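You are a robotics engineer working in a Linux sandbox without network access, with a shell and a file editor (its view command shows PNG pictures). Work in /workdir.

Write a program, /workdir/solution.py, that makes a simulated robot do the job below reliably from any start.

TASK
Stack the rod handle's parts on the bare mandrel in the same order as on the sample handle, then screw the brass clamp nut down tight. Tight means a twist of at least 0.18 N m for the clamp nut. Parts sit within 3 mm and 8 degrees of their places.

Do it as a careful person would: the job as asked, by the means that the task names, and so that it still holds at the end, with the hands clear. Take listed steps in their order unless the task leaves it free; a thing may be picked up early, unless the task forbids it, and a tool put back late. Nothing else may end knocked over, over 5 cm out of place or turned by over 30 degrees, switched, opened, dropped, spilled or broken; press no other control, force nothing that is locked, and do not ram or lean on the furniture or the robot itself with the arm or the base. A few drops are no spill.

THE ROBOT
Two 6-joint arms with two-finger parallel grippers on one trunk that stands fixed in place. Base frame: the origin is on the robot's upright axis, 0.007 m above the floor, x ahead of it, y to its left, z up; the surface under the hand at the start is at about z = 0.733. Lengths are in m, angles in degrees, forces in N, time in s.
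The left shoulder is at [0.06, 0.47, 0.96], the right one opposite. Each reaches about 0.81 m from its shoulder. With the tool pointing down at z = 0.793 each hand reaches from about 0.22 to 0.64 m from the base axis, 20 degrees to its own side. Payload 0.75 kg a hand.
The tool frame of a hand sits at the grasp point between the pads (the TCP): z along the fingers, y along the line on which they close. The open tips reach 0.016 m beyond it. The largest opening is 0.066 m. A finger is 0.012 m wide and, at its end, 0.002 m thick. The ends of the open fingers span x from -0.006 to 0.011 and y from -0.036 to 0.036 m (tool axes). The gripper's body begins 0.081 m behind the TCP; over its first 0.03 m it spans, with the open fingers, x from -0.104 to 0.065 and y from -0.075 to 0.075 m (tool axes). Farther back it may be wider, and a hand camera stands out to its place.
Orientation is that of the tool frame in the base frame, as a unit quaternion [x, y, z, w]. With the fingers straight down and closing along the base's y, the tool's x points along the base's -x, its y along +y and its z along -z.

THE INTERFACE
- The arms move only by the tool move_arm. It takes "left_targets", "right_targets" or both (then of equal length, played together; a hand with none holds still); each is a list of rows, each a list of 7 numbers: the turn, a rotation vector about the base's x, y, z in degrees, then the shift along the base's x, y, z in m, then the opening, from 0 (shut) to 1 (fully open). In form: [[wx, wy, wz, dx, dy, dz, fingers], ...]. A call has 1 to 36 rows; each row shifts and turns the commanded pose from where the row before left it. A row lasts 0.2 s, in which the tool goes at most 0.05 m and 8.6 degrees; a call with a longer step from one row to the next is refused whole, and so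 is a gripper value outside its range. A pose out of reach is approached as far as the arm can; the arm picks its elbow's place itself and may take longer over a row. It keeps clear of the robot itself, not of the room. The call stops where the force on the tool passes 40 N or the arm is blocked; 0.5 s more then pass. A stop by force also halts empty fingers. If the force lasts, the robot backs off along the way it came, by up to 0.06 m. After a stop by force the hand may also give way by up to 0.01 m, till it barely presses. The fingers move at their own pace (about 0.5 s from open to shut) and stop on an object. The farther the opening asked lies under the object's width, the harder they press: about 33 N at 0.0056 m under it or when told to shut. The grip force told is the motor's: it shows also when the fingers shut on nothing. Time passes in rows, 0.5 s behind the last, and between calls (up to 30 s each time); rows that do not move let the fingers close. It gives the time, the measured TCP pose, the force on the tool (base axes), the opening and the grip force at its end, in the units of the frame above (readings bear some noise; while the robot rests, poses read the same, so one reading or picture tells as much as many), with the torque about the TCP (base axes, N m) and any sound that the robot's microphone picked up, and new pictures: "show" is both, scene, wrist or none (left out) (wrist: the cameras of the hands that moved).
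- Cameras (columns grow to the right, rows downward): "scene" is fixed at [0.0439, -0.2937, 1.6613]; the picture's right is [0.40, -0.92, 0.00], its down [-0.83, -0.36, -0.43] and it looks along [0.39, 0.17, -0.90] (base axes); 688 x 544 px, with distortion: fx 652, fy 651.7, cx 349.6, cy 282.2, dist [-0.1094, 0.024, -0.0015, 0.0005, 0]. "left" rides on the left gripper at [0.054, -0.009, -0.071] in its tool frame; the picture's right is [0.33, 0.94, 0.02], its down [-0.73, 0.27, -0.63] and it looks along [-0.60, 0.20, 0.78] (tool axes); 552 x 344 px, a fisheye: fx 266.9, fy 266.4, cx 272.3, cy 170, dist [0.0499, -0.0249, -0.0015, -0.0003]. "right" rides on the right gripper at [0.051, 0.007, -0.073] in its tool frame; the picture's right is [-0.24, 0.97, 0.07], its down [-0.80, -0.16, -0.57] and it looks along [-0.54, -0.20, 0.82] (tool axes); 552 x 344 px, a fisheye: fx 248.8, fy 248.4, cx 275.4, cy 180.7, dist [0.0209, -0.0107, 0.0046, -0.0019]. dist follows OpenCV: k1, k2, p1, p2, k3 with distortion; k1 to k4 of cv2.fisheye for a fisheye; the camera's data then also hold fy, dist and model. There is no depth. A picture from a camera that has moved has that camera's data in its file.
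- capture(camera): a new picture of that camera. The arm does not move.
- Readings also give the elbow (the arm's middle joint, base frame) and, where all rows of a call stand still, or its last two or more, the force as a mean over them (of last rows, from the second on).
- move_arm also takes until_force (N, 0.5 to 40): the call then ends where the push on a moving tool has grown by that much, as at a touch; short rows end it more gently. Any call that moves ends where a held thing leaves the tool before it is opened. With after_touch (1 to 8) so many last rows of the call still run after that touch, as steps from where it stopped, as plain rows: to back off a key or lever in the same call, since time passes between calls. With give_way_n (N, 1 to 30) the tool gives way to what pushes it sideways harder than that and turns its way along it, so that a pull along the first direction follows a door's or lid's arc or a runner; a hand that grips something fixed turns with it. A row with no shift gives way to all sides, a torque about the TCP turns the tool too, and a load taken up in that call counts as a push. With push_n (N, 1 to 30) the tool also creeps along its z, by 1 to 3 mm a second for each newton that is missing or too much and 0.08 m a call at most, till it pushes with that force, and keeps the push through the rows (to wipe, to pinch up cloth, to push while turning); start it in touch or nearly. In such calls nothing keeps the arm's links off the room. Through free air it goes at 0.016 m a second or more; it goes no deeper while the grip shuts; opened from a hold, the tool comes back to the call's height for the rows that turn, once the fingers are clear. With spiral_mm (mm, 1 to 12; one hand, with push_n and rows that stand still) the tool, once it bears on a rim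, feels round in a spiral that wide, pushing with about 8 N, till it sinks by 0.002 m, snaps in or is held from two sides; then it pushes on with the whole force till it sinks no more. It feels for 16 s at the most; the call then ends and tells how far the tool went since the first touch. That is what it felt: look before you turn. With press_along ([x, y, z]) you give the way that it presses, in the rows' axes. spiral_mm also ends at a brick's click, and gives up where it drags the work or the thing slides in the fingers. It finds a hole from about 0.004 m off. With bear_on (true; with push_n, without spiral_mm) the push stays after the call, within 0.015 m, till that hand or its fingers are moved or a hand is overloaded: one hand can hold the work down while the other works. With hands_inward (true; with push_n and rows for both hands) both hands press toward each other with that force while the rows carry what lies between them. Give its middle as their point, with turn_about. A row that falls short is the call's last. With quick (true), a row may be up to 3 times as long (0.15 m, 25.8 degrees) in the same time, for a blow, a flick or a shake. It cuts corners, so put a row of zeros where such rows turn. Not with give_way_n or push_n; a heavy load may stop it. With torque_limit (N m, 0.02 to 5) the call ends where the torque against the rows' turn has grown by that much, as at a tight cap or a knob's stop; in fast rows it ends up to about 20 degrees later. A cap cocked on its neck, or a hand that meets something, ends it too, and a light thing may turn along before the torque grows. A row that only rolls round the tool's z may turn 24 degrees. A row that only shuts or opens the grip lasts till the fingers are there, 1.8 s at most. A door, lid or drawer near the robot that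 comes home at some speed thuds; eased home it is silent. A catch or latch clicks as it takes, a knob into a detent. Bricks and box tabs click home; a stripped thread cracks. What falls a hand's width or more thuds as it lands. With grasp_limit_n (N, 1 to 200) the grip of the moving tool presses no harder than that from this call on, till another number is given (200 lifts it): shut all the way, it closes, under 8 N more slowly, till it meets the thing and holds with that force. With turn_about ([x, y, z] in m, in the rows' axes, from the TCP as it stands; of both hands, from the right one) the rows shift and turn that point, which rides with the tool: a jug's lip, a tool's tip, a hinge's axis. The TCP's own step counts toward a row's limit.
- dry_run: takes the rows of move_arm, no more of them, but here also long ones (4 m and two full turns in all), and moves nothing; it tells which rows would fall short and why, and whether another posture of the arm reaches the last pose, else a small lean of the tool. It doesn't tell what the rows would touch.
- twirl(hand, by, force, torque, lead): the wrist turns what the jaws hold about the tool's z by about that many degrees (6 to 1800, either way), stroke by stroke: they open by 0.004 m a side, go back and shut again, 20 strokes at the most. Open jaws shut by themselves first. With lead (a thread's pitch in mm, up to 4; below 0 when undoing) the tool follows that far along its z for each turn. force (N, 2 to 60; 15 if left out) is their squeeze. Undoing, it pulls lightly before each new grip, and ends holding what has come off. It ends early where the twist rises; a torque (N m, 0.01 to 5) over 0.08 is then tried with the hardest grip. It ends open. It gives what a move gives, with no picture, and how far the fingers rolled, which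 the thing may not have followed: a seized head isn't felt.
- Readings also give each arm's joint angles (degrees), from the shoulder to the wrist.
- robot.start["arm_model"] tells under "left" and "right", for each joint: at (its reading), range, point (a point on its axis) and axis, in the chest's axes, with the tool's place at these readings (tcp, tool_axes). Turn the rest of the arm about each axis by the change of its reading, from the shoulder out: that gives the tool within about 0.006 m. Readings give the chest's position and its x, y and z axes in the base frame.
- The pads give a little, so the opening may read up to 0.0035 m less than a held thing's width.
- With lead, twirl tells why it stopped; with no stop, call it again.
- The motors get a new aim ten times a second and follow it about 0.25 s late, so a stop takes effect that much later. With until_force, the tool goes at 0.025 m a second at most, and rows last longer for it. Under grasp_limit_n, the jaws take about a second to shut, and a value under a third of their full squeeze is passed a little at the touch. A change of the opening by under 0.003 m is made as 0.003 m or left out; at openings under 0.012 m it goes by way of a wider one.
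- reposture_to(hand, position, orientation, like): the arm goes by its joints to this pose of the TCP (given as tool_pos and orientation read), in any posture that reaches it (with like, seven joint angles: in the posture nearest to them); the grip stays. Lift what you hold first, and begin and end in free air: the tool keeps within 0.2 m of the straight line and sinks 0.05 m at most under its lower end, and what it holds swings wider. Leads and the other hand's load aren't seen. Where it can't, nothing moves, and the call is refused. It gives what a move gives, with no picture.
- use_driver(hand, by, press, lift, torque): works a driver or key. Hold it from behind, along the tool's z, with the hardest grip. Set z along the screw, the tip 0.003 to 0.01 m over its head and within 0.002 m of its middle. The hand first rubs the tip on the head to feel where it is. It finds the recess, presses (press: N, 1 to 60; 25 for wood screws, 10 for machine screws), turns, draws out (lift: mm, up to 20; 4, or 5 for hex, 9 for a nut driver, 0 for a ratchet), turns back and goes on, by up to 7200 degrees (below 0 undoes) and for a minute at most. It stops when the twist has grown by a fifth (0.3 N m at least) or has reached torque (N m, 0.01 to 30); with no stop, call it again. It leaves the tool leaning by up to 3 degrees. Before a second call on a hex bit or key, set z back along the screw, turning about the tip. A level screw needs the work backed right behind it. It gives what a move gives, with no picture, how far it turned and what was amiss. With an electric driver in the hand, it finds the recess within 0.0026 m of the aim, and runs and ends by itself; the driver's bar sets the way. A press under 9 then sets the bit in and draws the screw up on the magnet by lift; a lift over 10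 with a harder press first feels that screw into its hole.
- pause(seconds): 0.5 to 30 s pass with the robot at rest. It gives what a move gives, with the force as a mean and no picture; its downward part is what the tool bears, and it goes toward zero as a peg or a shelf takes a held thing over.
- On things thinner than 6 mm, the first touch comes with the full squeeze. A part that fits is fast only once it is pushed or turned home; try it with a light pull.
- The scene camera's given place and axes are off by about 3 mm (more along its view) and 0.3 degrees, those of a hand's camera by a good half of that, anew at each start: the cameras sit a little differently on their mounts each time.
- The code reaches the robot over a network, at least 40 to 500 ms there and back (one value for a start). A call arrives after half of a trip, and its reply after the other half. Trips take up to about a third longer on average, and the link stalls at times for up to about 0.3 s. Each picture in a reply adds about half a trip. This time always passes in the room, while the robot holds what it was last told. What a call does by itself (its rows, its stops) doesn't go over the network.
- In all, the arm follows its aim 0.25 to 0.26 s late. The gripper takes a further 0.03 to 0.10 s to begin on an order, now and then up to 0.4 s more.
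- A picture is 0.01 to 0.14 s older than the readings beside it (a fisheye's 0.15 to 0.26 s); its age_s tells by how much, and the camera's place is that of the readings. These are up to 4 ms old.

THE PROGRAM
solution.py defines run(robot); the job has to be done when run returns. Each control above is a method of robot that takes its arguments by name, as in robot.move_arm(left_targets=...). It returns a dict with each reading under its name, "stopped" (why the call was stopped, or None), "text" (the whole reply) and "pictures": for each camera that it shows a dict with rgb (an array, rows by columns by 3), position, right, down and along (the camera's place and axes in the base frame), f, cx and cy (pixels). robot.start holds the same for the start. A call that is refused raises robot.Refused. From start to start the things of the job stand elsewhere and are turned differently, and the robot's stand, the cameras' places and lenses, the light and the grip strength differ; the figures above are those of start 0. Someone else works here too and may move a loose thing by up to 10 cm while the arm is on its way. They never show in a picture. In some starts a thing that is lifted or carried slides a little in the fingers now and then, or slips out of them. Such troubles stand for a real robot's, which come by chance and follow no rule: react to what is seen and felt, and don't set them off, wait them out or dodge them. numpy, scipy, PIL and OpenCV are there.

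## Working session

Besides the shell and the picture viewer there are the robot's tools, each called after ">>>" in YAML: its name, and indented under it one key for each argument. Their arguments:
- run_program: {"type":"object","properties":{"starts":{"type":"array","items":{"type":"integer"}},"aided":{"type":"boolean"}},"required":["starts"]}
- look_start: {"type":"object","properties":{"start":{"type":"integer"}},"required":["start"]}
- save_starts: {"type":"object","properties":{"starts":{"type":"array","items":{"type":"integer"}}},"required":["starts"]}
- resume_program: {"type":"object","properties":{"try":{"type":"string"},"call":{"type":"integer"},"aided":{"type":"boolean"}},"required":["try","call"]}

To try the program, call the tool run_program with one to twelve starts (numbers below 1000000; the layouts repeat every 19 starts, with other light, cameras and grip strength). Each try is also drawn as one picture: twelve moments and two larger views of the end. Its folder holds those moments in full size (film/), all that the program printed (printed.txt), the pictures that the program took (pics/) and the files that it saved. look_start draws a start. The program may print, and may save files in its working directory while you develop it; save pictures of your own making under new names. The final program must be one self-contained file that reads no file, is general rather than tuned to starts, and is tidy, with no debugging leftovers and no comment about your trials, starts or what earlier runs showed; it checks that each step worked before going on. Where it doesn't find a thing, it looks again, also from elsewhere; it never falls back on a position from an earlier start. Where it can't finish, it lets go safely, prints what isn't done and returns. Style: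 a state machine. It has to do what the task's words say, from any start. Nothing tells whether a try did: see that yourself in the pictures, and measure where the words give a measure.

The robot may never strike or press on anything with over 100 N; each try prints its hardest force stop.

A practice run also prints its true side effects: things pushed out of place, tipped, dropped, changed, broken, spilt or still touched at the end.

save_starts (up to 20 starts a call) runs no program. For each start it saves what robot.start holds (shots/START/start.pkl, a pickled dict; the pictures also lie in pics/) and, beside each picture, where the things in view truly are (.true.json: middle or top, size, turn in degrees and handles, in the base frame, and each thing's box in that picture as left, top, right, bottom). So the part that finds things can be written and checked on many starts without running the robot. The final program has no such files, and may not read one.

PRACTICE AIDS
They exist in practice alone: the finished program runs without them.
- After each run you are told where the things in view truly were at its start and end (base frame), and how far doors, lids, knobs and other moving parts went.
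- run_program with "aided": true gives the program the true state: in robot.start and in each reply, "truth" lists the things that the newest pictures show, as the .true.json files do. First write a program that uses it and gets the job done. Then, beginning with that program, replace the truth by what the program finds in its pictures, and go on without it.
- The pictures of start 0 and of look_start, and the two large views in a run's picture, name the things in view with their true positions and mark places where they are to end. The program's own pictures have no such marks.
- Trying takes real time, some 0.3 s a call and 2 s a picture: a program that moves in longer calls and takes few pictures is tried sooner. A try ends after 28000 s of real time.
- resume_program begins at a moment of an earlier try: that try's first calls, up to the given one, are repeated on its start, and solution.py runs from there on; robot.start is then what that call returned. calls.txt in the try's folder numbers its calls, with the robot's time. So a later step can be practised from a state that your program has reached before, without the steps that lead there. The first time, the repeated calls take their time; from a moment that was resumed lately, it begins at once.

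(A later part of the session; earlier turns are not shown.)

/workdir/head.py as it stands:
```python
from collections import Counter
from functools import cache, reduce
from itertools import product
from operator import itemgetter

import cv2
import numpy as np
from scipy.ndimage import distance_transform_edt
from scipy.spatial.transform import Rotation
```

```bash
cd /workdir && sed -n 621,890p src/40_job.py; cat src/50_run.py
```

```text
        return np.median(self.soles[-7:] or 0.0)

    def carrying_pose(self):
        """The reading at which the held part stands plumb on the tip."""
        arm, axes = self.worker, attitude(*self.way)
        axes = swing_onto(axes @ self.held[1], UP) @ axes
        sight = axes @ (self.seat - arm.eye)
        return self.tip + self.stray - axes @ self.seat + sight * self.sole / sight[2], self.plumb.T @ axes

    def follow_held(self):
        """Allow for the part's having slid in the fingers. Returns how far it has."""
        before = self.held[0]
        if not self.find_held(self.worker):
            raise Setback(f"the {self.kind} has slipped")
        slid = self.held[0] - before
        if np.linalg.norm(np.cross(slid, unit(before - self.worker.eye))) < 0.0007:
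            return 0.0
        self.seat = self.seat + slid
        note("   SLID", slid * 1000)
        return np.linalg.norm(slid)

    def below_tip(self, height):
        """The way from the tip down the rod to this height over the table."""
        return self.rod * (height / self.rod[2] - 1)

    def follow_tip(self):
        """Allow for the stand's having moved. Unless its foot or the stack bears the old place out, the tip has to show clearly."""
        view, edges = self.look(self.worker, self.tip)
        foot = self.find_foot(view, edges, self.tip)
        guesses = [self.tip] + ([] if foot is None else [view.sighted(foot, self.table) + self.rod])
        for kind in self.stacked[-1:]:
            down = self.below_tip(self.stack_height(self.stacked[:-1]))
            score, top = edges.slide(kind, self.tip + down, UP, grid(np.zeros(3), 0.012, 0.0006))
            guesses += [top - down] * (score > 0.25)
        tips = np.array([self.fit_tip(edges, guess, 0.0015) for guess in guesses])
        near = apart(tips[:, None], np.array(guesses)) < 0.002
        clear = edges.score("tip", self.tip, UP, tips - self.tip) + 0.1 * near.sum(1) + 0.05 * near[:, 0]
        note("   tip", (tips[clear.argmax()] - self.tip) * 1000 * (clear.max() > 0.5), ((np.array(guesses[1:] or guesses) - self.tip)[:, :2] * 1000).ravel(), foot is None, round(clear.max(), 2))
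        if clear.max() > (0.5 if guesses[1:] else min(0.5, 0.15 + 0.65 * self.clarity)):
            self.tip = tips[clear.argmax()]
        elif all(apart(guess, self.tip) > 0.007 for guess in guesses[1:]):
            self.tip = None
            raise Setback("the stand is not where it was")

    def feel_for_tip(self, offset, depth):
        """Lower the held part at this offset from the tip. Returns whether it was stopped short of `depth`, and where."""
        arm, ahead = self.worker, rot(2, np.radians(self.way[0]))
        self.hover(*self.carrying_pose())
        self.follow_held()
        if (attitude(*self.grasp_way) @ self.held[1])[2] < np.cos(np.radians(9)) or self.off_centre() > 0.0065:
            raise Setback(f"the {self.kind} sits askew in the fingers")
        self.follow_tip()
        contact, axes = self.carrying_pose()
        goal = contact + ahead @ offset
        arm.go(goal + READY * UP, within_reach(arm.side, goal + READY * UP, axes))
        for _ in range(6):
            if self.soles and arm.pos[2] > goal[2] + 0.004 and arm.push < 6.5:
                arm.go(at_height(goal + 0.2 * (arm.pos - goal), arm.pos[2] - 0.003), rest=1)
        stopped = arm.press(goal[2] - depth, 0.009)
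        reached = (arm.pos - contact) @ ahead
        arm.shrug(0.007 * stopped, look=True)
        note("  ", "STOPPED" if stopped else "IN", reached * 1000, "drop", round(self.sole * 1000, 1))
        return stopped, reached

    def thread(self):
        """Get the rod into the held part's bore. The first part is set on the tip off its bore, to feel the height."""
        self.worker.level = self.plumb
        self.allowance.renew()
        for _ in range(10):
            if self.soles:
                stopped, reached = self.feel_for_tip(self.allowance.best(), 0.012 if self.kind == NUT else min(0.006 + self.size(self.kind)[0] / 4, 0.014))
                self.allowance.learn(reached, reached[2] < -0.0035)
                if reached[2] < -0.0045 and stopped == (self.kind == NUT):
                    return self.release
            else:
                stopped, reached = self.feel_for_tip([0, 0.005, 0], 0.014)
            if stopped and (reached[2] > -0.0035 or not self.soles):
                self.soles.append(self.sole + reached[2])
        self.tip = None
        raise Setback(f"the {self.kind} does not go on")

    def hangs(self, foot):
        """Whether the part that was let go still has its foot here, well above the stack."""
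        seen, _, agree = Edges(self.worker.view(), self.scale).follow(self.kind, foot, UP, 0.003)
        stack = self.tip[2] + self.stack_height(self.stacked) - MANDREL * self.scale
        note("   hangs", (seen - foot) * 1000, round((seen[2] - stack) * 1000), round(agree, 2))
        return self.kind != NUT and self.convincing(agree) and seen[2] > max(foot[2] - 0.012, stack + 0.015)

    def push_down(self, top):
        """Push on the top of a part that hangs on the rod, with a fingertip on each side of the rod."""
        arm, start = self.worker, top + self.stray + 0.008 * UP
        arm.go(start, within_reach(arm.side, start, self.plumb.T @ attitude(*self.way)))
        arm.grip(0.014)
        arm.press(self.tip[2] - 0.014, 0.02)

    def release(self):
        """Let go of the part, and see that it slides down the rod."""
        arm, (height, radius) = self.worker, self.size(self.kind)
        if self.follow_held() > 0.003:
            return self.thread
        foot = self.tip + (arm.pos - self.carrying_pose()[0]) * UP
        arm.grip(2 * radius + 0.012)
        for pushes in range(3):
            self.hover(*self.carrying_pose())
            if pushes == 2 or not self.hangs(foot):
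                break
            self.push_down(foot + height * UP)
        if self.on_rod() < -0.4:
            raise Setback(f"the {self.kind} is not on the stack")
        return self.count_part

    def on_rod(self):
        """How much better the hand camera shows the wanted part on the rod than the top that it would hide."""
        view, stack = self.look(self.worker, self.tip)[0], self.stack_height(self.stacked)

        def shows(kind, top):
            return view.share(OUTLINES[kind][-1][2], self.tip + self.below_tip(top) + circle(12) * 0.009)

        old = shows(["stand", *self.stacked][-1], stack)
        new = max(shows(self.kind, foot + self.size(self.kind)[0]) for foot in np.linspace(stack, self.rod[2], 25))
        note("   top", round(old, 2), round(new, 2))
        return new - old

    def look_for_slipped(self):
        """A part that has left the fingers over the mandrel may have slid onto it. Step back and see."""
        self.overlook(self.tip)
        return self.count_part if self.on_rod() > (-0.3 if self.kind == NUT else 0.1) else self.survey

    def count_part(self):
        self.stacked.append(self.kind)
        self.moved, self.upset, self.round = False, False, 0
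        return self.survey

    # ------------------------------------------------------------ the nut

    def find_nut(self, *guesses):
        """Measure where the nut's foot is. Returns the middle of its rim in the tool frame."""
        arm = self.worker
        edges = Edges(arm.view(), self.scale)
        foot, _, agree = max((edges.follow(NUT, guess, UP, 0.012) for guess in (self.nut, *guesses)), key=itemgetter(2))
        note("   nut", (foot - self.tip) * 1000, (foot - arm.pos) * 1000, round(agree, 2))
        if agree < 0.4 or abs(foot[2] - self.nut[2]) > 0.018:
            raise Setback("the nut is not in sight")
        self.nut, self.tip = foot, at_height(foot, self.tip[2])
        return (foot + outline(NUT, self.scale)[0].mean() * UP - arm.pos) @ arm.level @ arm.axes

    def reach_nut(self):
        """Bring the open fingers down round the nut. Seen from opposite sides, it shows where the wrist's axis is."""
        arm = self.worker
        self.take_turn(arm, NUT_OPENING)
        arm.level = self.plumb
        self.way, self.nut = self.posture(self.tip), self.tip - 0.012 * UP
        axes = self.plumb.T @ attitude(*self.way)
        self.hover(self.tip, axes)
        seen = self.look(arm, self.tip)[0].search(NUT, grid(self.nut, 0.05, 0.002), self.scale, 0.3)
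        self.find_nut(*(foot for _, foot in seen[:1]))
        goal = self.tip + self.stray + 0.006 * UP
        arm.go(goal, within_reach(arm.side, goal, axes))
        arm.roll(90, look=True)
        seen = self.find_nut()
        arm.half_turn(-90, look=True)
        carried = self.held[0] + outline(NUT, self.scale)[0].mean() * self.held[1]
        self.hub = at_height((seen + self.find_nut()) / 2, carried[2] + 0.001)  # any deeper, the pads would hook under the rim
        note("hub", self.hub * 1000, arm.middle)
        arm.roll(0, look=True)
        off = arm.level @ arm.axes @ (self.find_nut() - self.hub)
        arm.go(arm.pos + off + 0.002 * UP)
        return self.tighten if self.seated else self.run_down

    def centre(self):
        """Bring the wrist's axis onto the nut, and the pads level with its rim."""
        arm = self.worker
        for _ in range(5):
            axes, before = arm.level @ arm.axes, arm.pos
            off = self.find_nut() - self.hub
            note("centre", off * 1000, round(arm.push, 1))
            if np.hypot(*off[:2]) < 0.0013 and abs(off[2]) < 0.002:
                break
            if abs(off[1]) > 0.008:
                off[2] = 0.004  # the rim may hang on a pad, and comes off it when the hand sinks
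            off = axes @ off
            arm.settle(before[2] + off[2])
            off = off + before - arm.pos
            arm.sidle(0.8 * (off - axes[:, 2] * off[2] / axes[2, 2]), look=True)

    def run_down(self):
        """Spin the nut down with a light grip, till it resists or sinks no farther."""
        arm, heights = self.worker, []
        reach = 400 / max(self.way[1], 4.5)  # a leaning hand can follow the nut only a short way
        recent = int(400 / reach)
        while len(heights) <= recent or heights[-1] < heights[-1 - recent] - 0.0006:
            arm.roll(-reach, look=True)
            self.centre()
            heights.append(self.nut[2])
            self.nut_start = max(self.nut_start, self.nut[2])
            arm.grip(0.0, grasp_limit_n=7, rest=0)
            try:
                arm.roll(reach, 9, torque_limit=0.07 + 0.002 * self.way[1], rest=1)
            except Halted as stop:
                note("   ", stop)
                if "torque" not in str(stop):
                    raise
                break
            finally:
                arm.let_go(NUT_OPENING)
        self.seated = True
        return self.reach_nut

    def tighten(self):
        """Turn the nut on with a hard grip, till the twist stays well over what is asked, or has risen over it in two strokes."""
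        arm, peaks = self.worker, [0.0]
        ample = 1.5 * TIGHT + 0.45 * np.sin(np.radians(self.way[1]))  # a leaning wrist also feels the stand's rocking
        for _ in range(4):
            arm.sidle(twist=-28, rest=0)
            arm.sidle(twist=4, look=True)
            self.centre()
            arm.grip(0.0, grasp_limit_n=60)
            arm.bear_down(6.5)
            twists = [0.0]
            while len(twists) < 17 and sum(twists[-3:]) < 3 * ample:
                arm.sidle(twist=3)
                twists.append(arm.twist)
            arm.let_go(NUT_OPENING)
            arm.sidle(twist=27 - 3 * len(twists), rest=0)
            note("tighten", np.round(twists, 2).tolist(), round((self.nut[2] - self.tip[2]) * 1000, 1), loud=True)
            peaks = sorted([*peaks, max(twists)])
            if sum(twists[-3:]) >= 3 * ample or peaks[-2] > 1.35 * TIGHT or peaks[-1] < TIGHT / 2:
                break
        self.seated = self.tight = peaks[-1] > TIGHT and self.nut[2] < self.nut_start - 0.003
        if not self.tight:
            raise Setback("the nut is not down tight")
        print(f"The nut took a twist of {peaks[-1]:.2f} N m.")
        arm.lift(0.05, rest=0)
        return self.finish

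    # ------------------------------------------------------------ setbacks and the end

    def recover(self):
        """Get the hand clear and empty; then begin again from a fresh look, unless too much has gone wrong."""
        arm = self.hand
        if NUT in self.stacked or not arm.holding:
            arm.let_go(max(arm.opening, 0.04))
        if arm.pos[2] < self.ceiling - 0.03:
            arm.lift(0.06, rest=0)
        if arm.holding:
            self.put_down()
            self.upset = True
        if self.setbacks >= PATIENCE or self.tight:
            return self.finish
        over_tip = self.tip is not None and apart(arm.pos, self.tip) < 0.04
        return self.look_for_slipped if over_tip and self.upset and arm is self.worker and self.kind in LOOSE else self.survey

    def finish(self):
        for arm in self.arms.values():
            self.park(arm)

    def report(self):
        missing = Counter(STOCK + [NUT]) - Counter(self.stacked)
        if missing:
            print("Not done: still to be put on the mandrel:", ", ".join(missing.elements()))
        print("Done: the handle is stacked and the nut is tight." if self.tight else "Not done: the nut is not tight.")


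def run(robot):
    job = Job(robot)
    state = job.survey
    while state and job.setbacks < PATIENCE + 4:
        try:
            state = state()
        except Exception as trouble:  # a failed step, a refused call or a picture that makes no sense
            print("Setback:", trouble)
            job.setbacks += 1
            state = job.recover
    job.report()
```

```bash
cd /workdir && export OMP_NUM_THREADS=1 && python mkfinal.py && cp solution.py final_v3.py && python -c "import solution" && grep -n "open(\|pickle\|np.load\|imwrite" solution.py | head; cp -r src src_bak14
```

```text
1743 lines 94522 bytes; longest 155
```

>>> run_program:
  starts: [122,123,124,125,126,127,128,129,130,131,132,133]

```text
start 122: the program ran to its end; ended at 1917 s after 1024 calls; force stops 0; side effects: none; picture: runs/054_start122/film.png
truly, at the start (base frame, m): mandrel stand middle [0.395, 0.076, 0.85], turned 86.0 degrees; butt ring middle [0.476, -0.077, 0.744], turned 31.0 degrees; trim ring middle [0.314, 0.173, 0.741], turned -132.0 degrees; long cork grip middle [0.324, -0.087, 0.76], turned 26.0 degrees; burl ring middle [0.394, -0.083, 0.743], turned 105.0 degrees; trim ring middle [0.455, -0.21, 0.741], turned 130.0 degrees; rod reel seat middle [0.455, 0.022, 0.766], turned 110.0 degrees; trim ring middle [0.412, -0.107, 0.741], turned 105.0 degrees; short cork grip middle [0.289, 0.217, 0.75], turned -99.0 degrees; burl ring middle [0.295, -0.055, 0.743], turned -173.0 degrees; winding check middle [0.279, 0.123, 0.742], turned -84.0 degrees; clamp nut middle [0.285, 0.02, 0.745], turned 179.0 degrees; lid middle [0.51, 0.066, 0.948], turned -77.0 degrees; soaking tub middle [0.573, -0.095, 0.774], turned -89.0 degrees; water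 bottle middle [0.51, 0.066, 0.844], turned -77.0 degrees; power switch middle [0.618, -0.423, 0.84], turned to 12.0 degrees (shut -12.0, open 12.0)
truly, at the end (base frame, m): mandrel stand middle [0.399, 0.079, 0.85], turned 62.0 degrees; butt ring middle [0.399, 0.079, 0.765], turned 29.0 degrees; trim ring middle [0.399, 0.079, 0.775], turned -103.0 degrees; long cork grip middle [0.398, 0.079, 0.801], turned 95.0 degrees; burl ring middle [0.398, 0.079, 0.934], turned 165.0 degrees; trim ring middle [0.398, 0.079, 0.838], turned -156.0 degrees; rod reel seat middle [0.399, 0.079, 0.87], turned -146.0 degrees; trim ring middle [0.399, 0.079, 0.901], turned 72.0 degrees; short cork grip middle [0.399, 0.079, 0.917], turned -63.0 degrees; burl ring middle [0.398, 0.079, 0.829], turned 179.0 degrees; winding check middle [0.398, 0.079, 0.945], turned -42.0 degrees; clamp nut middle [0.399, 0.079, 0.956], turned -59.0 degrees; take-up spool middle [0.568, -0.613, 0.822], turned -19.0 degrees; motor shaft middle [0.583, -0.569, 0.822], turned to -0.0 degrees (shut 0.0, open 360.0)
truly, parts that move: power switch turns from -12 (shut) to 12 (open) degrees: 12 at the start, 12 to 12 on the way, 12 at the end; jog button slides from 0 (shut) to 4 (open) mm: -0 at the start, -0 to -0 on the way, -0 at the end; motor shaft turns from 0 (shut) to 360 (open) degrees: -0 at the start, -0 to -0 on the way, -0 at the end
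Setback: the butt ring does not go on
Setback: the long cork is not where it was
Setback: stopped in row 17 (left hand): the held thing left the tool; the commanded pose is now the measured one
The nut took a twist of 0.29 N m.
Done: the handle is stacked and the nut is tight.

start 123: the program ran to its end; ended at 1492 s after 882 calls; force stops 0; side effects: none; picture: runs/054_start123/film.png
truly, at the start (base frame, m): mandrel stand middle [0.335, 0.164, 0.865], turned 124.0 degrees; butt ring middle [0.494, 0.084, 0.753], turned -103.0 degrees; trim ring middle [0.37, -0.043, 0.75], turned 23.0 degrees; long cork grip middle [0.487, 0.04, 0.769], turned 65.0 degrees; burl ring middle [0.452, 0.127, 0.752], turned -7.0 degrees; trim ring middle [0.477, -0.022, 0.75], turned -3.0 degrees; rod reel seat middle [0.396, -0.132, 0.775], turned -150.0 degrees; trim ring middle [0.325, 0.009, 0.75], turned 67.0 degrees; short cork grip middle [0.519, 0.159, 0.758], turned -17.0 degrees; burl ring middle [0.531, -0.089, 0.752], turned -4.0 degrees; winding check middle [0.359, -0.162, 0.751], turned 16.0 degrees; clamp nut middle [0.434, -0.078, 0.753], turned 162.0 degrees; lid middle [0.575, 0.104, 0.956], turned -124.0 degrees; soaking tub middle [0.636, -0.058, 0.781], turned -89.0 degrees; sample rod handle middle [0.481, 0.246, 0.867], turned -82.0 degrees; water bottle middle [0.575, 0.104, 0.852], turned -124.0 degrees
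truly, at the end (base frame, m): mandrel stand middle [0.337, 0.164, 0.865], turned 121.0 degrees; butt ring middle [0.337, 0.164, 0.774], turned -114.0 degrees; trim ring middle [0.337, 0.164, 0.92], turned -155.0 degrees; long cork grip middle [0.337, 0.165, 0.813], turned -70.0 degrees; burl ring middle [0.337, 0.165, 0.843], turned 10.0 degrees; trim ring middle [0.337, 0.165, 0.852], turned -80.0 degrees; rod reel seat middle [0.337, 0.165, 0.886], turned 162.0 degrees; trim ring middle [0.337, 0.165, 0.785], turned 34.0 degrees; short cork grip middle [0.337, 0.165, 0.936], turned -85.0 degrees; burl ring middle [0.337, 0.164, 0.955], turned -21.0 degrees; winding check middle [0.337, 0.164, 0.966], turned 94.0 degrees; clamp nut middle [0.337, 0.164, 0.978], turned -69.0 degrees
truly, parts that move: power switch turns from -12 (shut) to 12 (open) degrees: 12 at the start, 12 to 12 on the way, 12 at the end
The nut took a twist of 0.34 N m.
Done: the handle is stacked and the nut is tight.

start 124: the program ran to its end; ended at 1740 s after 878 calls; force stops 0; side effects: none; picture: runs/054_start124/film.png
truly, at the start (base frame, m): mandrel stand middle [0.268, -0.17, 0.86], turned 179.0 degrees; butt ring middle [0.245, 0.068, 0.748], turned 139.0 degrees; trim ring middle [0.2, 0.023, 0.745], turned 144.0 degrees; long cork grip middle [0.377, -0.158, 0.765], turned 80.0 degrees; burl ring middle [0.31, 0.124, 0.747], turned -41.0 degrees; trim ring middle [0.363, -0.052, 0.745], turned 5.0 degrees; rod reel seat middle [0.365, 0.036, 0.771], turned 70.0 degrees; trim ring middle [0.275, 0.034, 0.745], turned -176.0 degrees; short cork grip middle [0.239, 0.217, 0.754], turned 41.0 degrees; burl ring middle [0.266, -0.014,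 0.747], turned 94.0 degrees; winding check middle [0.363, 0.089, 0.746], turned -47.0 degrees; clamp nut middle [0.214, -0.037, 0.749], turned -28.0 degrees; lid middle [0.511, 0.075, 0.951], turned -109.0 degrees; water bottle middle [0.511, 0.075, 0.848], turned -109.0 degrees; sample rod handle middle [0.454, 0.231, 0.861], turned -79.0 degrees; soaking tub middle [0.514, -0.077, 0.777], turned -94.0 degrees
truly, at the end (base frame, m): mandrel stand middle [0.269, -0.174, 0.86], turned 163.0 degrees; butt ring middle [0.269, -0.174, 0.77], turned 50.0 degrees; trim ring middle [0.269, -0.174, 0.913], turned -113.0 degrees; long cork grip middle [0.269, -0.174, 0.808], turned 128.0 degrees; burl ring middle [0.269, -0.174, 0.949], turned 8.0 degrees; trim ring middle [0.269, -0.174, 0.847], turned -37.0 degrees; rod reel seat middle [0.269, -0.174, 0.88], turned 112.0 degrees; trim ring middle [0.268, -0.174, 0.781], turned -41.0 degrees; short cork grip middle [0.269, -0.174, 0.93], turned 21.0 degrees; burl ring middle [0.269, -0.174, 0.837], turned 83.0 degrees; winding check middle [0.269, -0.174, 0.959], turned -37.0 degrees; clamp nut middle [0.269, -0.174, 0.972], turned -115.0 degrees; take-up spool middle [0.46, -0.592, 0.825], turned -24.0 degrees; motor shaft middle [0.479, -0.55, 0.825], turned to -0.0 degrees (shut 0.0, open 360.0); line guide middle [0.551, -0.565, 0.843], slid to 0.0 (shut -0.05, open 0.036); power switch middle [0.527, -0.408, 0.844], turned to 12.0 degrees (shut -12.0, open 12.0)
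truly, parts that move: power switch turns from -12 (shut) to 12 (open) degrees: 12 at the start, 12 to 12 on the way, 12 at the end; jog button slides from 0 (shut) to 4 (open) mm: -0 at the start, -0 to -0 on the way, -0 at the end; speed dial turns from 0 (shut) to 240 (open) degrees: 0 at the start, 0 to 0 on the way, 0 at the end; motor shaft turns from 0 (shut) to 360 (open) degrees: -0 at the start, -0 to -0 on the way, -0 at the end; line guide slides from -50 (shut) to 36 (open) mm: 0 at the start, 0 to 0 on the way, 0 at the end; drag knob turns from 0 (shut) to 240 (open) degrees: 120 at the start, 120 to 120 on the way, 120 at the end
Setback: the blue ring is not where it was
The nut took a twist of 0.37 N m.
Done: the handle is stacked and the nut is tight.

start 125: the program ran to its end; ended at 1824 s after 1044 calls; force stops 0; side effects: none; picture: runs/054_start125/film.png
truly, at the start (base frame, m): mandrel stand middle [0.446, 0.065, 0.864], turned -96.0 degrees; butt ring middle [0.39, 0.204, 0.752], turned 166.0 degrees; trim ring middle [0.44, -0.179, 0.749], turned 172.0 degrees; long cork grip middle [0.356, 0.045, 0.768], turned -6.0 degrees; burl ring middle [0.339, -0.021, 0.751], turned -75.0 degrees; trim ring middle [0.363, -0.192, 0.749], turned 168.0 degrees; rod reel seat middle [0.386, -0.08, 0.774], turned 43.0 degrees; trim ring middle [0.304, -0.073, 0.749], turned -147.0 degrees; short cork grip middle [0.347, 0.093, 0.758], turned -15.0 degrees; burl ring middle [0.292, -0.039, 0.751], turned -72.0 degrees; winding check middle [0.333, -0.154, 0.75], turned 69.0 degrees; clamp nut middle [0.481, -0.063, 0.752], turned 89.0 degrees; lid middle [0.545, 0.03, 0.955], turned -116.0 degrees; sample rod handle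 middle [0.507, 0.171, 0.865], turned -79.0 degrees; water bottle middle [0.545, 0.03, 0.851], turned -116.0 degrees; spooler plug middle [0.633, 0.135, 0.807], turned -94.0 degrees
truly, at the end (base frame, m): mandrel stand middle [0.445, 0.064, 0.864], turned -121.0 degrees; butt ring middle [0.444, 0.064, 0.773], turned 133.0 degrees; trim ring middle [0.445, 0.064, 0.917], turned 116.0 degrees; long cork grip middle [0.445, 0.064, 0.811], turned -152.0 degrees; burl ring middle [0.445, 0.064, 0.841], turned -66.0 degrees; trim ring middle [0.445, 0.064, 0.851], turned 44.0 degrees; rod reel seat middle [0.445, 0.064, 0.884], turned 141.0 degrees; trim ring middle [0.445, 0.064, 0.784], turned -155.0 degrees; short cork grip middle [0.445, 0.064, 0.934], turned -21.0 degrees; burl ring middle [0.445, 0.064, 0.952], turned -33.0 degrees; winding check middle [0.445, 0.064, 0.963], turned -22.0 degrees; clamp nut middle [0.445, 0.064, 0.975], turned 154.0 degrees; take-up spool middle [0.543, -0.628, 0.829], turned -25.0 degrees; motor shaft middle [0.562, -0.586, 0.829], turned to -0.0 degrees (shut 0.0, open 360.0)
truly, parts that move: motor shaft turns from 0 (shut) to 360 (open) degrees: -0 at the start, -0 to -0 on the way, -0 at the end
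The nut took a twist of 0.38 N m.
Done: the handle is stacked and the nut is tight.

start 126: the program ran to its end; ended at 2022 s after 1061 calls; force stops 0; side effects: none; picture: runs/054_start126/film.png
truly, at the start (base frame, m): mandrel stand middle [0.371, 0.054, 0.848], turned -99.0 degrees; butt ring middle [0.437, -0.16, 0.738], turned 91.0 degrees; trim ring middle [0.286, 0.102, 0.735], turned 51.0 degrees; long cork grip middle [0.359, -0.196, 0.755], turned 61.0 degrees; burl ring middle [0.367, -0.143, 0.737], turned -86.0 degrees; trim ring middle [0.341, 0.226, 0.735], turned -28.0 degrees; rod reel seat middle [0.417, -0.208, 0.76], turned -5.0 degrees; trim ring middle [0.458, -0.087, 0.735], turned -144.0 degrees; short cork grip middle [0.445, 0.194, 0.744], turned -88.0 degrees; burl ring middle [0.346, 0.159, 0.737], turned -75.0 degrees; winding check middle [0.312, -0.09, 0.736], turned 30.0 degrees; clamp nut middle [0.381, -0.089, 0.739], turned -28.0 degrees; sample rod handle middle [0.532, 0.16, 0.849], turned -122.0 degrees; lid middle [0.615, 0.04, 0.942], turned -72.0 degrees; water bottle middle [0.615, 0.04, 0.838], turned -72.0 degrees; spooler plug middle [0.629, 0.122, 0.793], turned -95.0 degrees
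truly, at the end (base frame, m): mandrel stand middle [0.368, 0.053, 0.848], turned -105.0 degrees; butt ring middle [0.368, 0.053, 0.759], turned -86.0 degrees; trim ring middle [0.368, 0.053, 0.77], turned 60.0 degrees; long cork grip middle [0.368, 0.053, 0.797], turned -28.0 degrees; burl ring middle [0.368, 0.053, 0.935], turned -179.0 degrees; trim ring middle [0.368, 0.053, 0.835], turned 7.0 degrees; rod reel seat middle [0.368, 0.053, 0.868], turned 40.0 degrees; trim ring middle [0.368, 0.053, 0.901], turned 71.0 degrees; short cork grip middle [0.368, 0.053, 0.917], turned -79.0 degrees; burl ring middle [0.368, 0.053, 0.826], turned -9.0 degrees; winding check middle [0.368, 0.053, 0.946], turned -146.0 degrees; clamp nut middle [0.368, 0.053, 0.958], turned 9.0 degrees; take-up spool middle [0.535, -0.641, 0.816], turned -25.0 degrees; motor shaft middle [0.555, -0.598, 0.816], turned to -0.0 degrees (shut 0.0, open 360.0)
truly, parts that move: power switch turns from -12 (shut) to 12 (open) degrees: 12 at the start, 12 to 12 on the way, 12 at the end; speed dial turns from 0 (shut) to 240 (open) degrees: 0 at the start, 0 to 0 on the way, 0 at the end; motor shaft turns from 0 (shut) to 360 (open) degrees: -0 at the start, -0 to -0 on the way, -0 at the end
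Setback: the winding check sits askew in the fingers
Setback: the winding check sits askew in the fingers
Setback: the winding check sits askew in the fingers
The nut took a twist of 0.31 N m.
Done: the handle is stacked and the nut is tight.

start 127: the program ran to its end; ended at 1592 s after 1015 calls; force stops 0; side effects: none; picture: runs/054_start127/film.png
truly, at the start (base frame, m): mandrel stand middle [0.35, 0.106, 0.843], turned -54.0 degrees; butt ring middle [0.228, 0.08, 0.737], turned -133.0 degrees; trim ring middle [0.338, -0.199, 0.735], turned -74.0 degrees; long cork grip middle [0.284, -0.107, 0.753], turned -114.0 degrees; burl ring middle [0.312, -0.047, 0.736], turned 144.0 degrees; trim ring middle [0.221, 0.232, 0.735], turned 158.0 degrees; rod reel seat middle [0.264, -0.042, 0.759], turned 62.0 degrees; trim ring middle [0.408, -0.054, 0.735], turned -96.0 degrees; short cork grip middle [0.444, 0.216, 0.743], turned -16.0 degrees; burl ring middle [0.293, 0.267, 0.736], turned -173.0 degrees; winding check middle [0.222, -0.061, 0.735], turned -95.0 degrees; clamp nut middle [0.332, -0.136, 0.738], turned -39.0 degrees; lid middle [0.524, 0.121, 0.941], turned -28.0 degrees; sample rod handle middle [0.374, 0.231, 0.845], turned -100.0 degrees; soaking tub middle [0.527, -0.042, 0.766], turned -91.0 degrees; water bottle middle [0.524, 0.121, 0.837], turned -28.0 degrees
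truly, at the end (base frame, m): mandrel stand middle [0.354, 0.107, 0.843], turned -63.0 degrees; butt ring middle [0.354, 0.107, 0.758], turned 168.0 degrees; trim ring middle [0.353, 0.107, 0.768], turned 104.0 degrees; long cork grip middle [0.354, 0.107, 0.794], turned -122.0 degrees; burl ring middle [0.354, 0.107, 0.822], turned 71.0 degrees; trim ring middle [0.353, 0.107, 0.831], turned -140.0 degrees; rod reel seat middle [0.354, 0.107, 0.863], turned -29.0 degrees; trim ring middle [0.354, 0.107, 0.894], turned 18.0 degrees; short cork grip middle [0.354, 0.107, 0.91], turned 42.0 degrees; burl ring middle [0.354, 0.107, 0.927], turned 179.0 degrees; winding check middle [0.354, 0.107, 0.938], turned 69.0 degrees; clamp nut middle [0.354, 0.107, 0.949], turned -142.0 degrees; take-up spool middle [0.499, -0.559, 0.815], turned -21.0 degrees; motor shaft middle [0.516, -0.515, 0.815], turned to -0.0 degrees (shut 0.0, open 360.0); line guide middle [0.588, -0.528, 0.832], slid to 0.0 (shut -0.05, open 0.036); sample rod handle middle [0.374, 0.231, 0.845], turned -100.0 degrees
truly, parts that move: line guide slides from -50 (shut) to 36 (open) mm: 0 at the start, 0 to 0 on the way, 0 at the end; power switch turns from -12 (shut) to 12 (open) degrees: 12 at the start, 12 to 12 on the way, 12 at the end; jog button slides from 0 (shut) to 4 (open) mm: -0 at the start, -0 to -0 on the way, -0 at the end; speed dial turns from 0 (shut) to 240 (open) degrees: 0 at the start, 0 to 0 on the way, 0 at the end; motor shaft turns from 0 (shut) to 360 (open) degrees: -0 at the start, -0 to -0 on the way, -0 at the end
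Setback: the long cork is not where it was
Setback: the fingers do not get round the short cork
The nut took a twist of 0.31 N m.
Done: the handle is stacked and the nut is tight.

start 128: the program ran to its end; ended at 3192 s after 2062 calls; force stops 0; side effects: none; picture: runs/054_start128/film.png
truly, at the start (base frame, m): mandrel stand middle [0.372, 0.097, 0.856], turned -68.0 degrees; butt ring middle [0.49, 0.124, 0.748], turned -50.0 degrees; trim ring middle [0.328, 0.195, 0.745], turned 110.0 degrees; long cork grip middle [0.336, -0.102, 0.764], turned -143.0 degrees; burl ring middle [0.383, -0.061, 0.747], turned -5.0 degrees; trim ring middle [0.39, -0.18, 0.745], turned 51.0 degrees; rod reel seat middle [0.257, -0.074, 0.77], turned -174.0 degrees; trim ring middle [0.341, -0.248, 0.745], turned -143.0 degrees; short cork grip middle [0.358, -0.011, 0.754], turned -43.0 degrees; burl ring middle [0.284, -0.021, 0.747], turned -102.0 degrees; winding check middle [0.292, 0.166, 0.746], turned -174.0 degrees; clamp nut middle [0.423, -0.01, 0.749], turned 143.0 degrees; lid middle [0.492, 0.039, 0.951], turned -75.0 degrees; soaking tub middle [0.547, -0.093, 0.779], turned -88.0 degrees; water bottle middle [0.492, 0.039, 0.848], turned -75.0 degrees; sample rod handle middle [0.4, 0.201, 0.858], turned -88.0 degrees
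truly, at the end (base frame, m): mandrel stand middle [0.373, 0.096, 0.856], turned -68.0 degrees; butt ring middle [0.373, 0.096, 0.769], turned 62.0 degrees; trim ring middle [0.328, 0.195, 0.745], turned 110.0 degrees; long cork grip middle [0.255, 0.185, 0.764], turned -150.0 degrees; burl ring middle [0.383, -0.061, 0.747], turned -5.0 degrees; trim ring middle [0.39, -0.18, 0.745], turned 51.0 degrees; rod reel seat middle [0.257, -0.074, 0.77], turned -174.0 degrees; trim ring middle [0.373, 0.096, 0.779], turned -134.0 degrees; short cork grip middle [0.358, -0.011, 0.754], turned -43.0 degrees; burl ring middle [0.284, -0.021, 0.747], turned -102.0 degrees; winding check middle [0.292, 0.166, 0.746], turned -174.0 degrees; clamp nut middle [0.423, -0.01, 0.749], turned 143.0 degrees; take-up spool middle [0.55, -0.611, 0.825], turned -18.0 degrees; motor shaft middle [0.564, -0.567, 0.825], turned to -0.0 degrees (shut 0.0, open 360.0); power switch middle [0.596, -0.42, 0.844], turned to 12.0 degrees (shut -12.0, open 12.0); sample rod handle middle [0.4, 0.201, 0.858], turned -88.0 degrees
truly, parts that move: power switch turns from -12 (shut) to 12 (open) degrees: 12 at the start, 12 to 12 on the way, 12 at the end; motor shaft turns from 0 (shut) to 360 (open) degrees: -0 at the start, -0 to -0 on the way, -0 at the end; jog button slides from 0 (shut) to 4 (open) mm: -0 at the start, -0 to -0 on the way, -0 at the end; speed dial turns from 0 (shut) to 240 (open) degrees: 0 at the start, 0 to 0 on the way, 0 at the end
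Setback: the butt ring cannot be reached safely
Setback: the butt ring is not where it was
Setback: the butt ring is not where it was
Setback: the butt ring is not where it was
Setback: the butt ring is not where it was
Setback: the butt ring is not where it was
Setback: the butt ring is not in sight
Setback: the butt ring is not where it was
Setback: the fingers do not get round the butt ring
Setback: the blue ring sits askew in the fingers
Setback: the blue ring sits askew in the fingers
Setback: the long cork is not where it was
Setback: the long cork sits askew in the fingers
Setback: the long cork sits askew in the fingers
Setback: the long cork sits askew in the fingers
Setback: the long cork sits askew in the fingers
Setback: the long cork sits askew in the fingers
Setback: the long cork sits askew in the fingers
Setback: the long cork has slipped
Setback: the long cork sits askew in the fingers
Setback: the long cork sits askew in the fingers
Setback: the long cork does not go on
Setback: the long cork sits askew in the fingers
Setback: the long cork sits askew in the fingers
Setback: the long cork sits askew in the fingers
Setback: the long cork sits askew in the fingers
Setback: the long cork sits askew in the fingers
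Not done: still to be put on the mandrel: blue ring, red ring, burl ring, burl ring, long cork, short cork, reel seat, winding check, clamp nut
Not done: the nut is not tight.

start 129: the program ran to its end; ended at 1632 s after 1042 calls; force stops 0; side effects: none; picture: runs/054_start129/film.png
truly, at the start (base frame, m): mandrel stand middle [0.295, -0.025, 0.852], turned 104.0 degrees; butt ring middle [0.339, -0.3, 0.744], turned 17.0 degrees; trim ring middle [0.217, 0.001, 0.741], turned 170.0 degrees; long cork grip middle [0.223, -0.086, 0.76], turned 59.0 degrees; burl ring middle [0.381, -0.167, 0.743], turned 91.0 degrees; trim ring middle [0.381, -0.025, 0.741], turned 77.0 degrees; rod reel seat middle [0.284, -0.172, 0.766], turned 111.0 degrees; trim ring middle [0.323, -0.241, 0.741], turned -166.0 degrees; short cork grip middle [0.322, 0.155, 0.75], turned -121.0 degrees; burl ring middle [0.284, 0.081, 0.743], turned -83.0 degrees; winding check middle [0.438, 0.048, 0.742], turned -78.0 degrees; clamp nut middle [0.355, -0.089, 0.745], turned 158.0 degrees; sample rod handle middle [0.386, 0.111, 0.854], turned -94.0 degrees; lid middle [0.505, -0.045, 0.947], turned -114.0 degrees; spooler plug middle [0.523, 0.066, 0.799], turned -94.0 degrees; water bottle middle [0.505, -0.045, 0.844], turned -114.0 degrees
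truly, at the end (base frame, m): mandrel stand middle [0.291, -0.024, 0.852], turned 96.0 degrees; butt ring middle [0.291, -0.024, 0.765], turned 16.0 degrees; trim ring middle [0.291, -0.024, 0.904], turned -61.0 degrees; long cork grip middle [0.291, -0.024, 0.802], turned -40.0 degrees; burl ring middle [0.291, -0.024, 0.83], turned 142.0 degrees; trim ring middle [0.291, -0.024, 0.84], turned 78.0 degrees; rod reel seat middle [0.291, -0.024, 0.872], turned -111.0 degrees; trim ring middle [0.291, -0.024, 0.775], turned 120.0 degrees; short cork grip middle [0.291, -0.024, 0.92], turned 172.0 degrees; burl ring middle [0.291, -0.024, 0.938], turned 79.0 degrees; winding check middle [0.291, -0.024, 0.949], turned 178.0 degrees; clamp nut middle [0.291, -0.024, 0.961], turned -32.0 degrees; motor shaft middle [0.462, -0.656, 0.821], turned to -0.0 degrees (shut 0.0, open 360.0); power switch middle [0.509, -0.513, 0.84], turned to 12.0 degrees (shut -12.0, open 12.0); take-up spool middle [0.443, -0.699, 0.821], turned -24.0 degrees; jog button middle [0.509, -0.512, 0.813], slid to -0.0 (shut 0.0, open 0.004)
truly, parts that move: power switch turns from -12 (shut) to 12 (open) degrees: 12 at the start, 12 to 12 on the way, 12 at the end; jog button slides from 0 (shut) to 4 (open) mm: -0 at the start, -0 to -0 on the way, -0 at the end; speed dial turns from 0 (shut) to 240 (open) degrees: 0 at the start, 0 to 0 on the way, 0 at the end; run switch turns from -22 (shut) to 22 (open) degrees: -22 at the start, -22 to -22 on the way, -22 at the end; motor shaft turns from 0 (shut) to 360 (open) degrees: -0 at the start, -0 to -0 on the way, -0 at the end
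The nut took a twist of 0.32 N m.
Done: the handle is stacked and the nut is tight.

start 130: the program ran to its end; ended at 1824 s after 1186 calls; force stops 0; side effects: none; picture: runs/054_start130/film.png
truly, at the start (base frame, m): mandrel stand middle [0.402, 0.064, 0.85], turned 85.0 degrees; butt ring middle [0.269, -0.092, 0.737], turned -86.0 degrees; trim ring middle [0.294, 0.08, 0.734], turned -100.0 degrees; long cork grip middle [0.389, -0.055, 0.754], turned 115.0 degrees; burl ring middle [0.237, -0.131, 0.736], turned -174.0 degrees; trim ring middle [0.248, 0.05, 0.734], turned 156.0 degrees; rod reel seat middle [0.375, -0.172, 0.76], turned 75.0 degrees; trim ring middle [0.242, -0.204, 0.734], turned -121.0 degrees; short cork grip middle [0.274, 0.166, 0.743], turned 171.0 degrees; burl ring middle [0.36, 0.221, 0.736], turned -115.0 degrees; winding check middle [0.296, -0.008, 0.735], turned -44.0 degrees; clamp nut middle [0.313, -0.136, 0.738], turned 36.0 degrees; lid middle [0.469, -0.029, 0.94], turned -88.0 degrees; sample rod handle middle [0.468, 0.153, 0.851], turned -100.0 degrees; water bottle middle [0.469, -0.029, 0.837], turned -88.0 degrees; soaking tub middle [0.538, -0.154, 0.766], turned -96.0 degrees
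truly, at the end (base frame, m): mandrel stand middle [0.406, 0.064, 0.85], turned 76.0 degrees; butt ring middle [0.407, 0.065, 0.759], turned 67.0 degrees; trim ring middle [0.407, 0.065, 0.77], turned 129.0 degrees; long cork grip middle [0.406, 0.064, 0.797], turned 65.0 degrees; burl ring middle [0.406, 0.065, 0.939], turned 97.0 degrees; trim ring middle [0.406, 0.064, 0.837], turned 63.0 degrees; rod reel seat middle [0.406, 0.064, 0.87], turned -50.0 degrees; trim ring middle [0.406, 0.065, 0.903], turned -6.0 degrees; short cork grip middle [0.406, 0.065, 0.92], turned 77.0 degrees; burl ring middle [0.406, 0.065, 0.827], turned -80.0 degrees; winding check middle [0.406, 0.065, 0.95], turned 1.0 degrees; clamp nut middle [0.406, 0.064, 0.962], turned 125.0 degrees; take-up spool middle [0.462, -0.667, 0.814], turned -27.0 degrees; motor shaft middle [0.483, -0.625, 0.814], turned to -0.0 degrees (shut 0.0, open 360.0); power switch middle [0.537, -0.485, 0.833], turned to 12.0 degrees (shut -12.0, open 12.0); jog button middle [0.538, -0.484, 0.806], slid to -0.0 (shut 0.0, open 0.004)
truly, parts that move: power switch turns from -12 (shut) to 12 (open) degrees: 12 at the start, 12 to 12 on the way, 12 at the end; speed dial turns from 0 (shut) to 240 (open) degrees: 0 at the start, 0 to 0 on the way, 0 at the end; drag knob turns from 0 (shut) to 240 (open) degrees: 120 at the start, 120 to 120 on the way, 120 at the end; jog button slides from 0 (shut) to 4 (open) mm: -0 at the start, -0 to -0 on the way, -0 at the end; run switch turns from -22 (shut) to 22 (open) degrees: -22 at the start, -22 to -22 on the way, -22 at the end; motor shaft turns from 0 (shut) to 360 (open) degrees: -0 at the start, -0 to -0 on the way, -0 at the end
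Setback: the blue ring does not go on
Setback: the clamp nut cannot be reached safely
Setback: stopped in row 20 (left hand): the held thing left the tool; the commanded pose is now the measured one
The nut took a twist of 0.28 N m.
Done: the handle is stacked and the nut is tight.

start 131: the program ran to its end; ended at 1909 s after 1175 calls; force stops 0; side effects: none; picture: runs/054_start131/film.png
truly, at the start (base frame, m): mandrel stand middle [0.45, -0.062, 0.853], turned -11.0 degrees; butt ring middle [0.264, -0.241, 0.747], turned 17.0 degrees; trim ring middle [0.385, 0.153, 0.744], turned -124.0 degrees; long cork grip middle [0.337, -0.201, 0.763], turned -30.0 degrees; burl ring middle [0.415, -0.294, 0.746], turned -147.0 degrees; trim ring middle [0.279, -0.133, 0.744], turned 10.0 degrees; rod reel seat middle [0.411, -0.18, 0.768], turned -21.0 degrees; trim ring middle [0.317, -0.021, 0.744], turned 135.0 degrees; short cork grip middle [0.364, 0.063, 0.753], turned 72.0 degrees; burl ring middle [0.265, 0.026, 0.746], turned -37.0 degrees; winding check middle [0.439, -0.239, 0.745], turned 74.0 degrees; clamp nut middle [0.31, -0.081, 0.748], turned 48.0 degrees; soaking tub middle [0.588, -0.177, 0.78], turned -89.0 degrees; lid middle [0.589, -0.014, 0.951], turned -84.0 degrees; sample rod handle middle [0.478, 0.125, 0.854], turned -77.0 degrees; water bottle middle [0.589, -0.014, 0.847], turned -84.0 degrees
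truly, at the end (base frame, m): mandrel stand middle [0.446, -0.074, 0.853], turned -92.0 degrees; butt ring middle [0.446, -0.074, 0.767], turned 140.0 degrees; trim ring middle [0.446, -0.074, 0.904], turned 139.0 degrees; long cork grip middle [0.446, -0.074, 0.804], turned -79.0 degrees; burl ring middle [0.446, -0.074, 0.831], turned 155.0 degrees; trim ring middle [0.446, -0.074, 0.841], turned -138.0 degrees; rod reel seat middle [0.446, -0.074, 0.872], turned -122.0 degrees; trim ring middle [0.446, -0.074, 0.778], turned -13.0 degrees; short cork grip middle [0.446, -0.074, 0.919], turned -37.0 degrees; burl ring middle [0.446, -0.074, 0.937], turned 175.0 degrees; winding check middle [0.446, -0.074, 0.947], turned 0.0 degrees; clamp nut middle [0.446, -0.074, 0.959], turned 107.0 degrees
truly, parts that move: speed dial turns from 0 (shut) to 240 (open) degrees: 0 at the start, 0 to 0 on the way, 0 at the end; motor shaft turns from 0 (shut) to 360 (open) degrees: -0 at the start, -0 to -0 on the way, -0 at the end; jog button slides from 0 (shut) to 4 (open) mm: -0 at the start, -0 to -0 on the way, -0 at the end; power switch turns from -12 (shut) to 12 (open) degrees: 12 at the start, 12 to 12 on the way, 12 at the end
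Setback: the burl ring is not where it was
Setback: stopped in row 13 (right hand): the held thing left the tool; the commanded pose is now the measured one
The nut took a twist of 0.32 N m.
Done: the handle is stacked and the nut is tight.

start 132: the program ran to its end; ended at 1680 s after 1071 calls; force stops 0; side effects: none; picture: runs/054_start132/film.png
truly, at the start (base frame, m): mandrel stand middle [0.38, 0.075, 0.852], turned -116.0 degrees; butt ring middle [0.306, -0.086, 0.738], turned -161.0 degrees; trim ring middle [0.269, 0.238, 0.735], turned -49.0 degrees; long cork grip middle [0.301, -0.14, 0.755], turned 99.0 degrees; burl ring middle [0.227, 0.044, 0.737], turned 156.0 degrees; trim ring middle [0.283, 0.045, 0.735], turned -6.0 degrees; rod reel seat middle [0.242, -0.18, 0.761], turned 62.0 degrees; trim ring middle [0.364, -0.171, 0.735], turned 7.0 degrees; short cork grip middle [0.344, 0.19, 0.744], turned -102.0 degrees; burl ring middle [0.362, -0.042, 0.737], turned 88.0 degrees; winding check middle [0.41, -0.047, 0.736], turned -140.0 degrees; clamp nut middle [0.286, 0.128, 0.738], turned -49.0 degrees; lid middle [0.499, 0.041, 0.941], turned -94.0 degrees; sample rod handle middle [0.425, 0.186, 0.853], turned -94.0 degrees; water bottle middle [0.499, 0.041, 0.837], turned -94.0 degrees; soaking tub middle [0.53, -0.111, 0.767], turned -96.0 degrees
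truly, at the end (base frame, m): mandrel stand middle [0.381, 0.076, 0.852], turned -125.0 degrees; butt ring middle [0.381, 0.076, 0.76], turned 174.0 degrees; trim ring middle [0.381, 0.076, 0.907], turned 161.0 degrees; long cork grip middle [0.381, 0.076, 0.799], turned -24.0 degrees; burl ring middle [0.381, 0.076, 0.942], turned 19.0 degrees; trim ring middle [0.381, 0.076, 0.839], turned -96.0 degrees; rod reel seat middle [0.381, 0.076, 0.873], turned -177.0 degrees; trim ring middle [0.381, 0.076, 0.771], turned 110.0 degrees; short cork grip middle [0.381, 0.076, 0.924], turned -30.0 degrees; burl ring middle [0.381, 0.076, 0.829], turned 160.0 degrees; winding check middle [0.381, 0.076, 0.953], turned 13.0 degrees; clamp nut middle [0.381, 0.076, 0.966], turned 115.0 degrees; take-up spool middle [0.456, -0.624, 0.815], turned -26.0 degrees; motor shaft middle [0.477, -0.582, 0.815], turned to -0.0 degrees (shut 0.0, open 360.0); power switch middle [0.53, -0.443, 0.833], turned to 12.0 degrees (shut -12.0, open 12.0); line guide middle [0.548, -0.601, 0.832], slid to 0.0 (shut -0.05, open 0.036)
truly, parts that move: power switch turns from -12 (shut) to 12 (open) degrees: 12 at the start, 12 to 12 on the way, 12 at the end; motor shaft turns from 0 (shut) to 360 (open) degrees: -0 at the start, -0 to -0 on the way, -0 at the end; line guide slides from -50 (shut) to 36 (open) mm: 0 at the start, 0 to 0 on the way, 0 at the end; jog button slides from 0 (shut) to 4 (open) mm: -0 at the start, -0 to -0 on the way, -0 at the end
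Setback: the butt ring is not where it was
The nut took a twist of 0.30 N m.
Done: the handle is stacked and the nut is tight.

start 133: the program ran to its end; ended at 1514 s after 913 calls; force stops 0; side effects: none; picture: runs/054_start133/film.png
truly, at the start (base frame, m): mandrel stand middle [0.412, -0.026, 0.845], turned -83.0 degrees; butt ring middle [0.222, -0.181, 0.739], turned -4.0 degrees; trim ring middle [0.259, 0.012, 0.737], turned 38.0 degrees; long cork grip middle [0.342, -0.15, 0.755], turned -107.0 degrees; burl ring middle [0.437, -0.159, 0.738], turned 164.0 degrees; trim ring middle [0.332, -0.299, 0.737], turned 5.0 degrees; rod reel seat middle [0.389, -0.217, 0.761], turned 69.0 degrees; trim ring middle [0.331, -0.247, 0.737], turned -32.0 degrees; short cork grip middle [0.28, 0.068, 0.745], turned 4.0 degrees; burl ring middle [0.269, 0.115, 0.738], turned 107.0 degrees; winding check middle [0.323, 0.004, 0.737], turned -147.0 degrees; clamp nut middle [0.312, -0.053, 0.74], turned -22.0 degrees; sample rod handle middle [0.409, 0.091, 0.847], turned -101.0 degrees; lid middle [0.541, -0.097, 0.943], turned -94.0 degrees; spooler plug middle [0.579, 0.016, 0.795], turned -96.0 degrees; water bottle middle [0.541, -0.097, 0.839], turned -94.0 degrees
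truly, at the end (base frame, m): mandrel stand middle [0.41, -0.022, 0.845], turned -124.0 degrees; butt ring middle [0.41, -0.022, 0.76], turned -135.0 degrees; trim ring middle [0.41, -0.023, 0.896], turned -89.0 degrees; long cork grip middle [0.41, -0.022, 0.796], turned -108.0 degrees; burl ring middle [0.41, -0.023, 0.93], turned 118.0 degrees; trim ring middle [0.41, -0.022, 0.833], turned -73.0 degrees; rod reel seat middle [0.41, -0.023, 0.865], turned -26.0 degrees; trim ring middle [0.41, -0.022, 0.77], turned -51.0 degrees; short cork grip middle [0.41, -0.023, 0.912], turned -139.0 degrees; burl ring middle [0.41, -0.022, 0.824], turned 20.0 degrees; winding check middle [0.41, -0.023, 0.94], turned -71.0 degrees; clamp nut middle [0.41, -0.022, 0.952], turned 179.0 degrees; motor shaft middle [0.488, -0.702, 0.817], turned to -0.0 degrees (shut 0.0, open 360.0); take-up spool middle [0.467, -0.744, 0.817], turned -26.0 degrees; speed dial middle [0.572, -0.572, 0.834], turned to 0.0 degrees (shut 0.0, open 240.0); line guide middle [0.559, -0.72, 0.834], slid to 0.0 (shut -0.05, open 0.036)
truly, parts that move: speed dial turns from 0 (shut) to 240 (open) degrees: 0 at the start, 0 to 0 on the way, 0 at the end; drag knob turns from 0 (shut) to 240 (open) degrees: 120 at the start, 120 to 120 on the way, 120 at the end; motor shaft turns from 0 (shut) to 360 (open) degrees: -0 at the start, -0 to -0 on the way, -0 at the end; line guide slides from -50 (shut) to 36 (open) mm: 0 at the start, 0 to 0 on the way, 0 at the end
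Setback: the butt ring is not where it was
Setback: the fingers do not get round the burl ring
The nut took a twist of 0.34 N m.
Done: the handle is stacked and the nut is tight.
```

```bash
cd /workdir && cat m3.py | head -30; ls runs/054_start128 runs/054_start128/film; ls runs/054_start128/pics | wc -l; cat tg1.py | head -40
```

```text
import sys,cv2,numpy as np
# m3.py cols width run:file,file ...
cols,w=int(sys.argv[1]),int(sys.argv[2]); T=[]
for a in sys.argv[3:]:
    r,fs=a.split(':')
    for f in fs.split(','):
        im=cv2.imread(f'runs/{r}/pics/{f}.png') if not f.startswith('film') else cv2.imread(f'runs/{r}/{f}.png')
        im=cv2.resize(im,(w,int(im.shape[0]*w/im.shape[1])),interpolation=cv2.INTER_AREA); cv2.putText(im,r[-3:]+' '+f,(4,14),0,.45,(0,0,255)); T.append(im)
rows=[]
for i in range(0,len(T),cols):
    t=T[i:i+cols]; h=max(x.shape[0] for x in t); t=[np.pad(x,((0,h-x.shape[0]),(0,0),(0,0))) for x in t]; rows.append(np.pad(np.hstack(t),((0,0),(0,w*(cols-len(t))),(0,0))))
cv2.imwrite('v/a.png',np.vstack(rows))
runs/054_start128:
calls.txt
film
film.png
pics
printed.txt
solution.py

runs/054_start128/film:
00_0s.png
01_127s.png
02_278s.png
03_604s.png
04_833s.png
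05_1256s.png
06_1489s.png
07_1864s.png
08_2144s.png
09_2634s.png
10_2960s.png
11_3192s.png
898
import sys,re
from logs import *
from scipy.spatial.transform import Rotation as R
for run in sys.argv[1:]:
    L=pickle.load(open(f'runs/{run}/log.pkl','rb')); S=pickle.load(open(f'runs/{run}/snaps.pkl','rb'))
    k=min(k for k in S if k[1]=='tighten'); side=S[k]['worker']; print(run,side,S[k]['way'][1]); line=[]; base=None
    for i in range(k[0],min(len(L),k[0]+int(150))):
        o=L[i][2]
        if side+'_moment' not in o: continue
        z=R.from_quat(o[side+'_orientation']).as_matrix()[:,2]; T={t['name']:t for t in truth(o)}
        if 'clamp nut' not in T or 'mandrel stand' not in T: continue
        y=np.array([T['clamp nut']['yaw']-T['mandrel stand']['yaw'],T['mandrel stand']['yaw']])
        if base is None: base=y
        d=-((y-base+180)%360-180); w=np.array(L[i][1][side+'_targets'])[:,2].sum()
        if abs(w)>1.5: line.append(f"{'' if o[side+'_finger_force']>5 else 'o'}{-z@o[side+'_moment']*100:.0f}({d[0]:.0f},{d[1]:.0f})")
    print('  ',*line)
```

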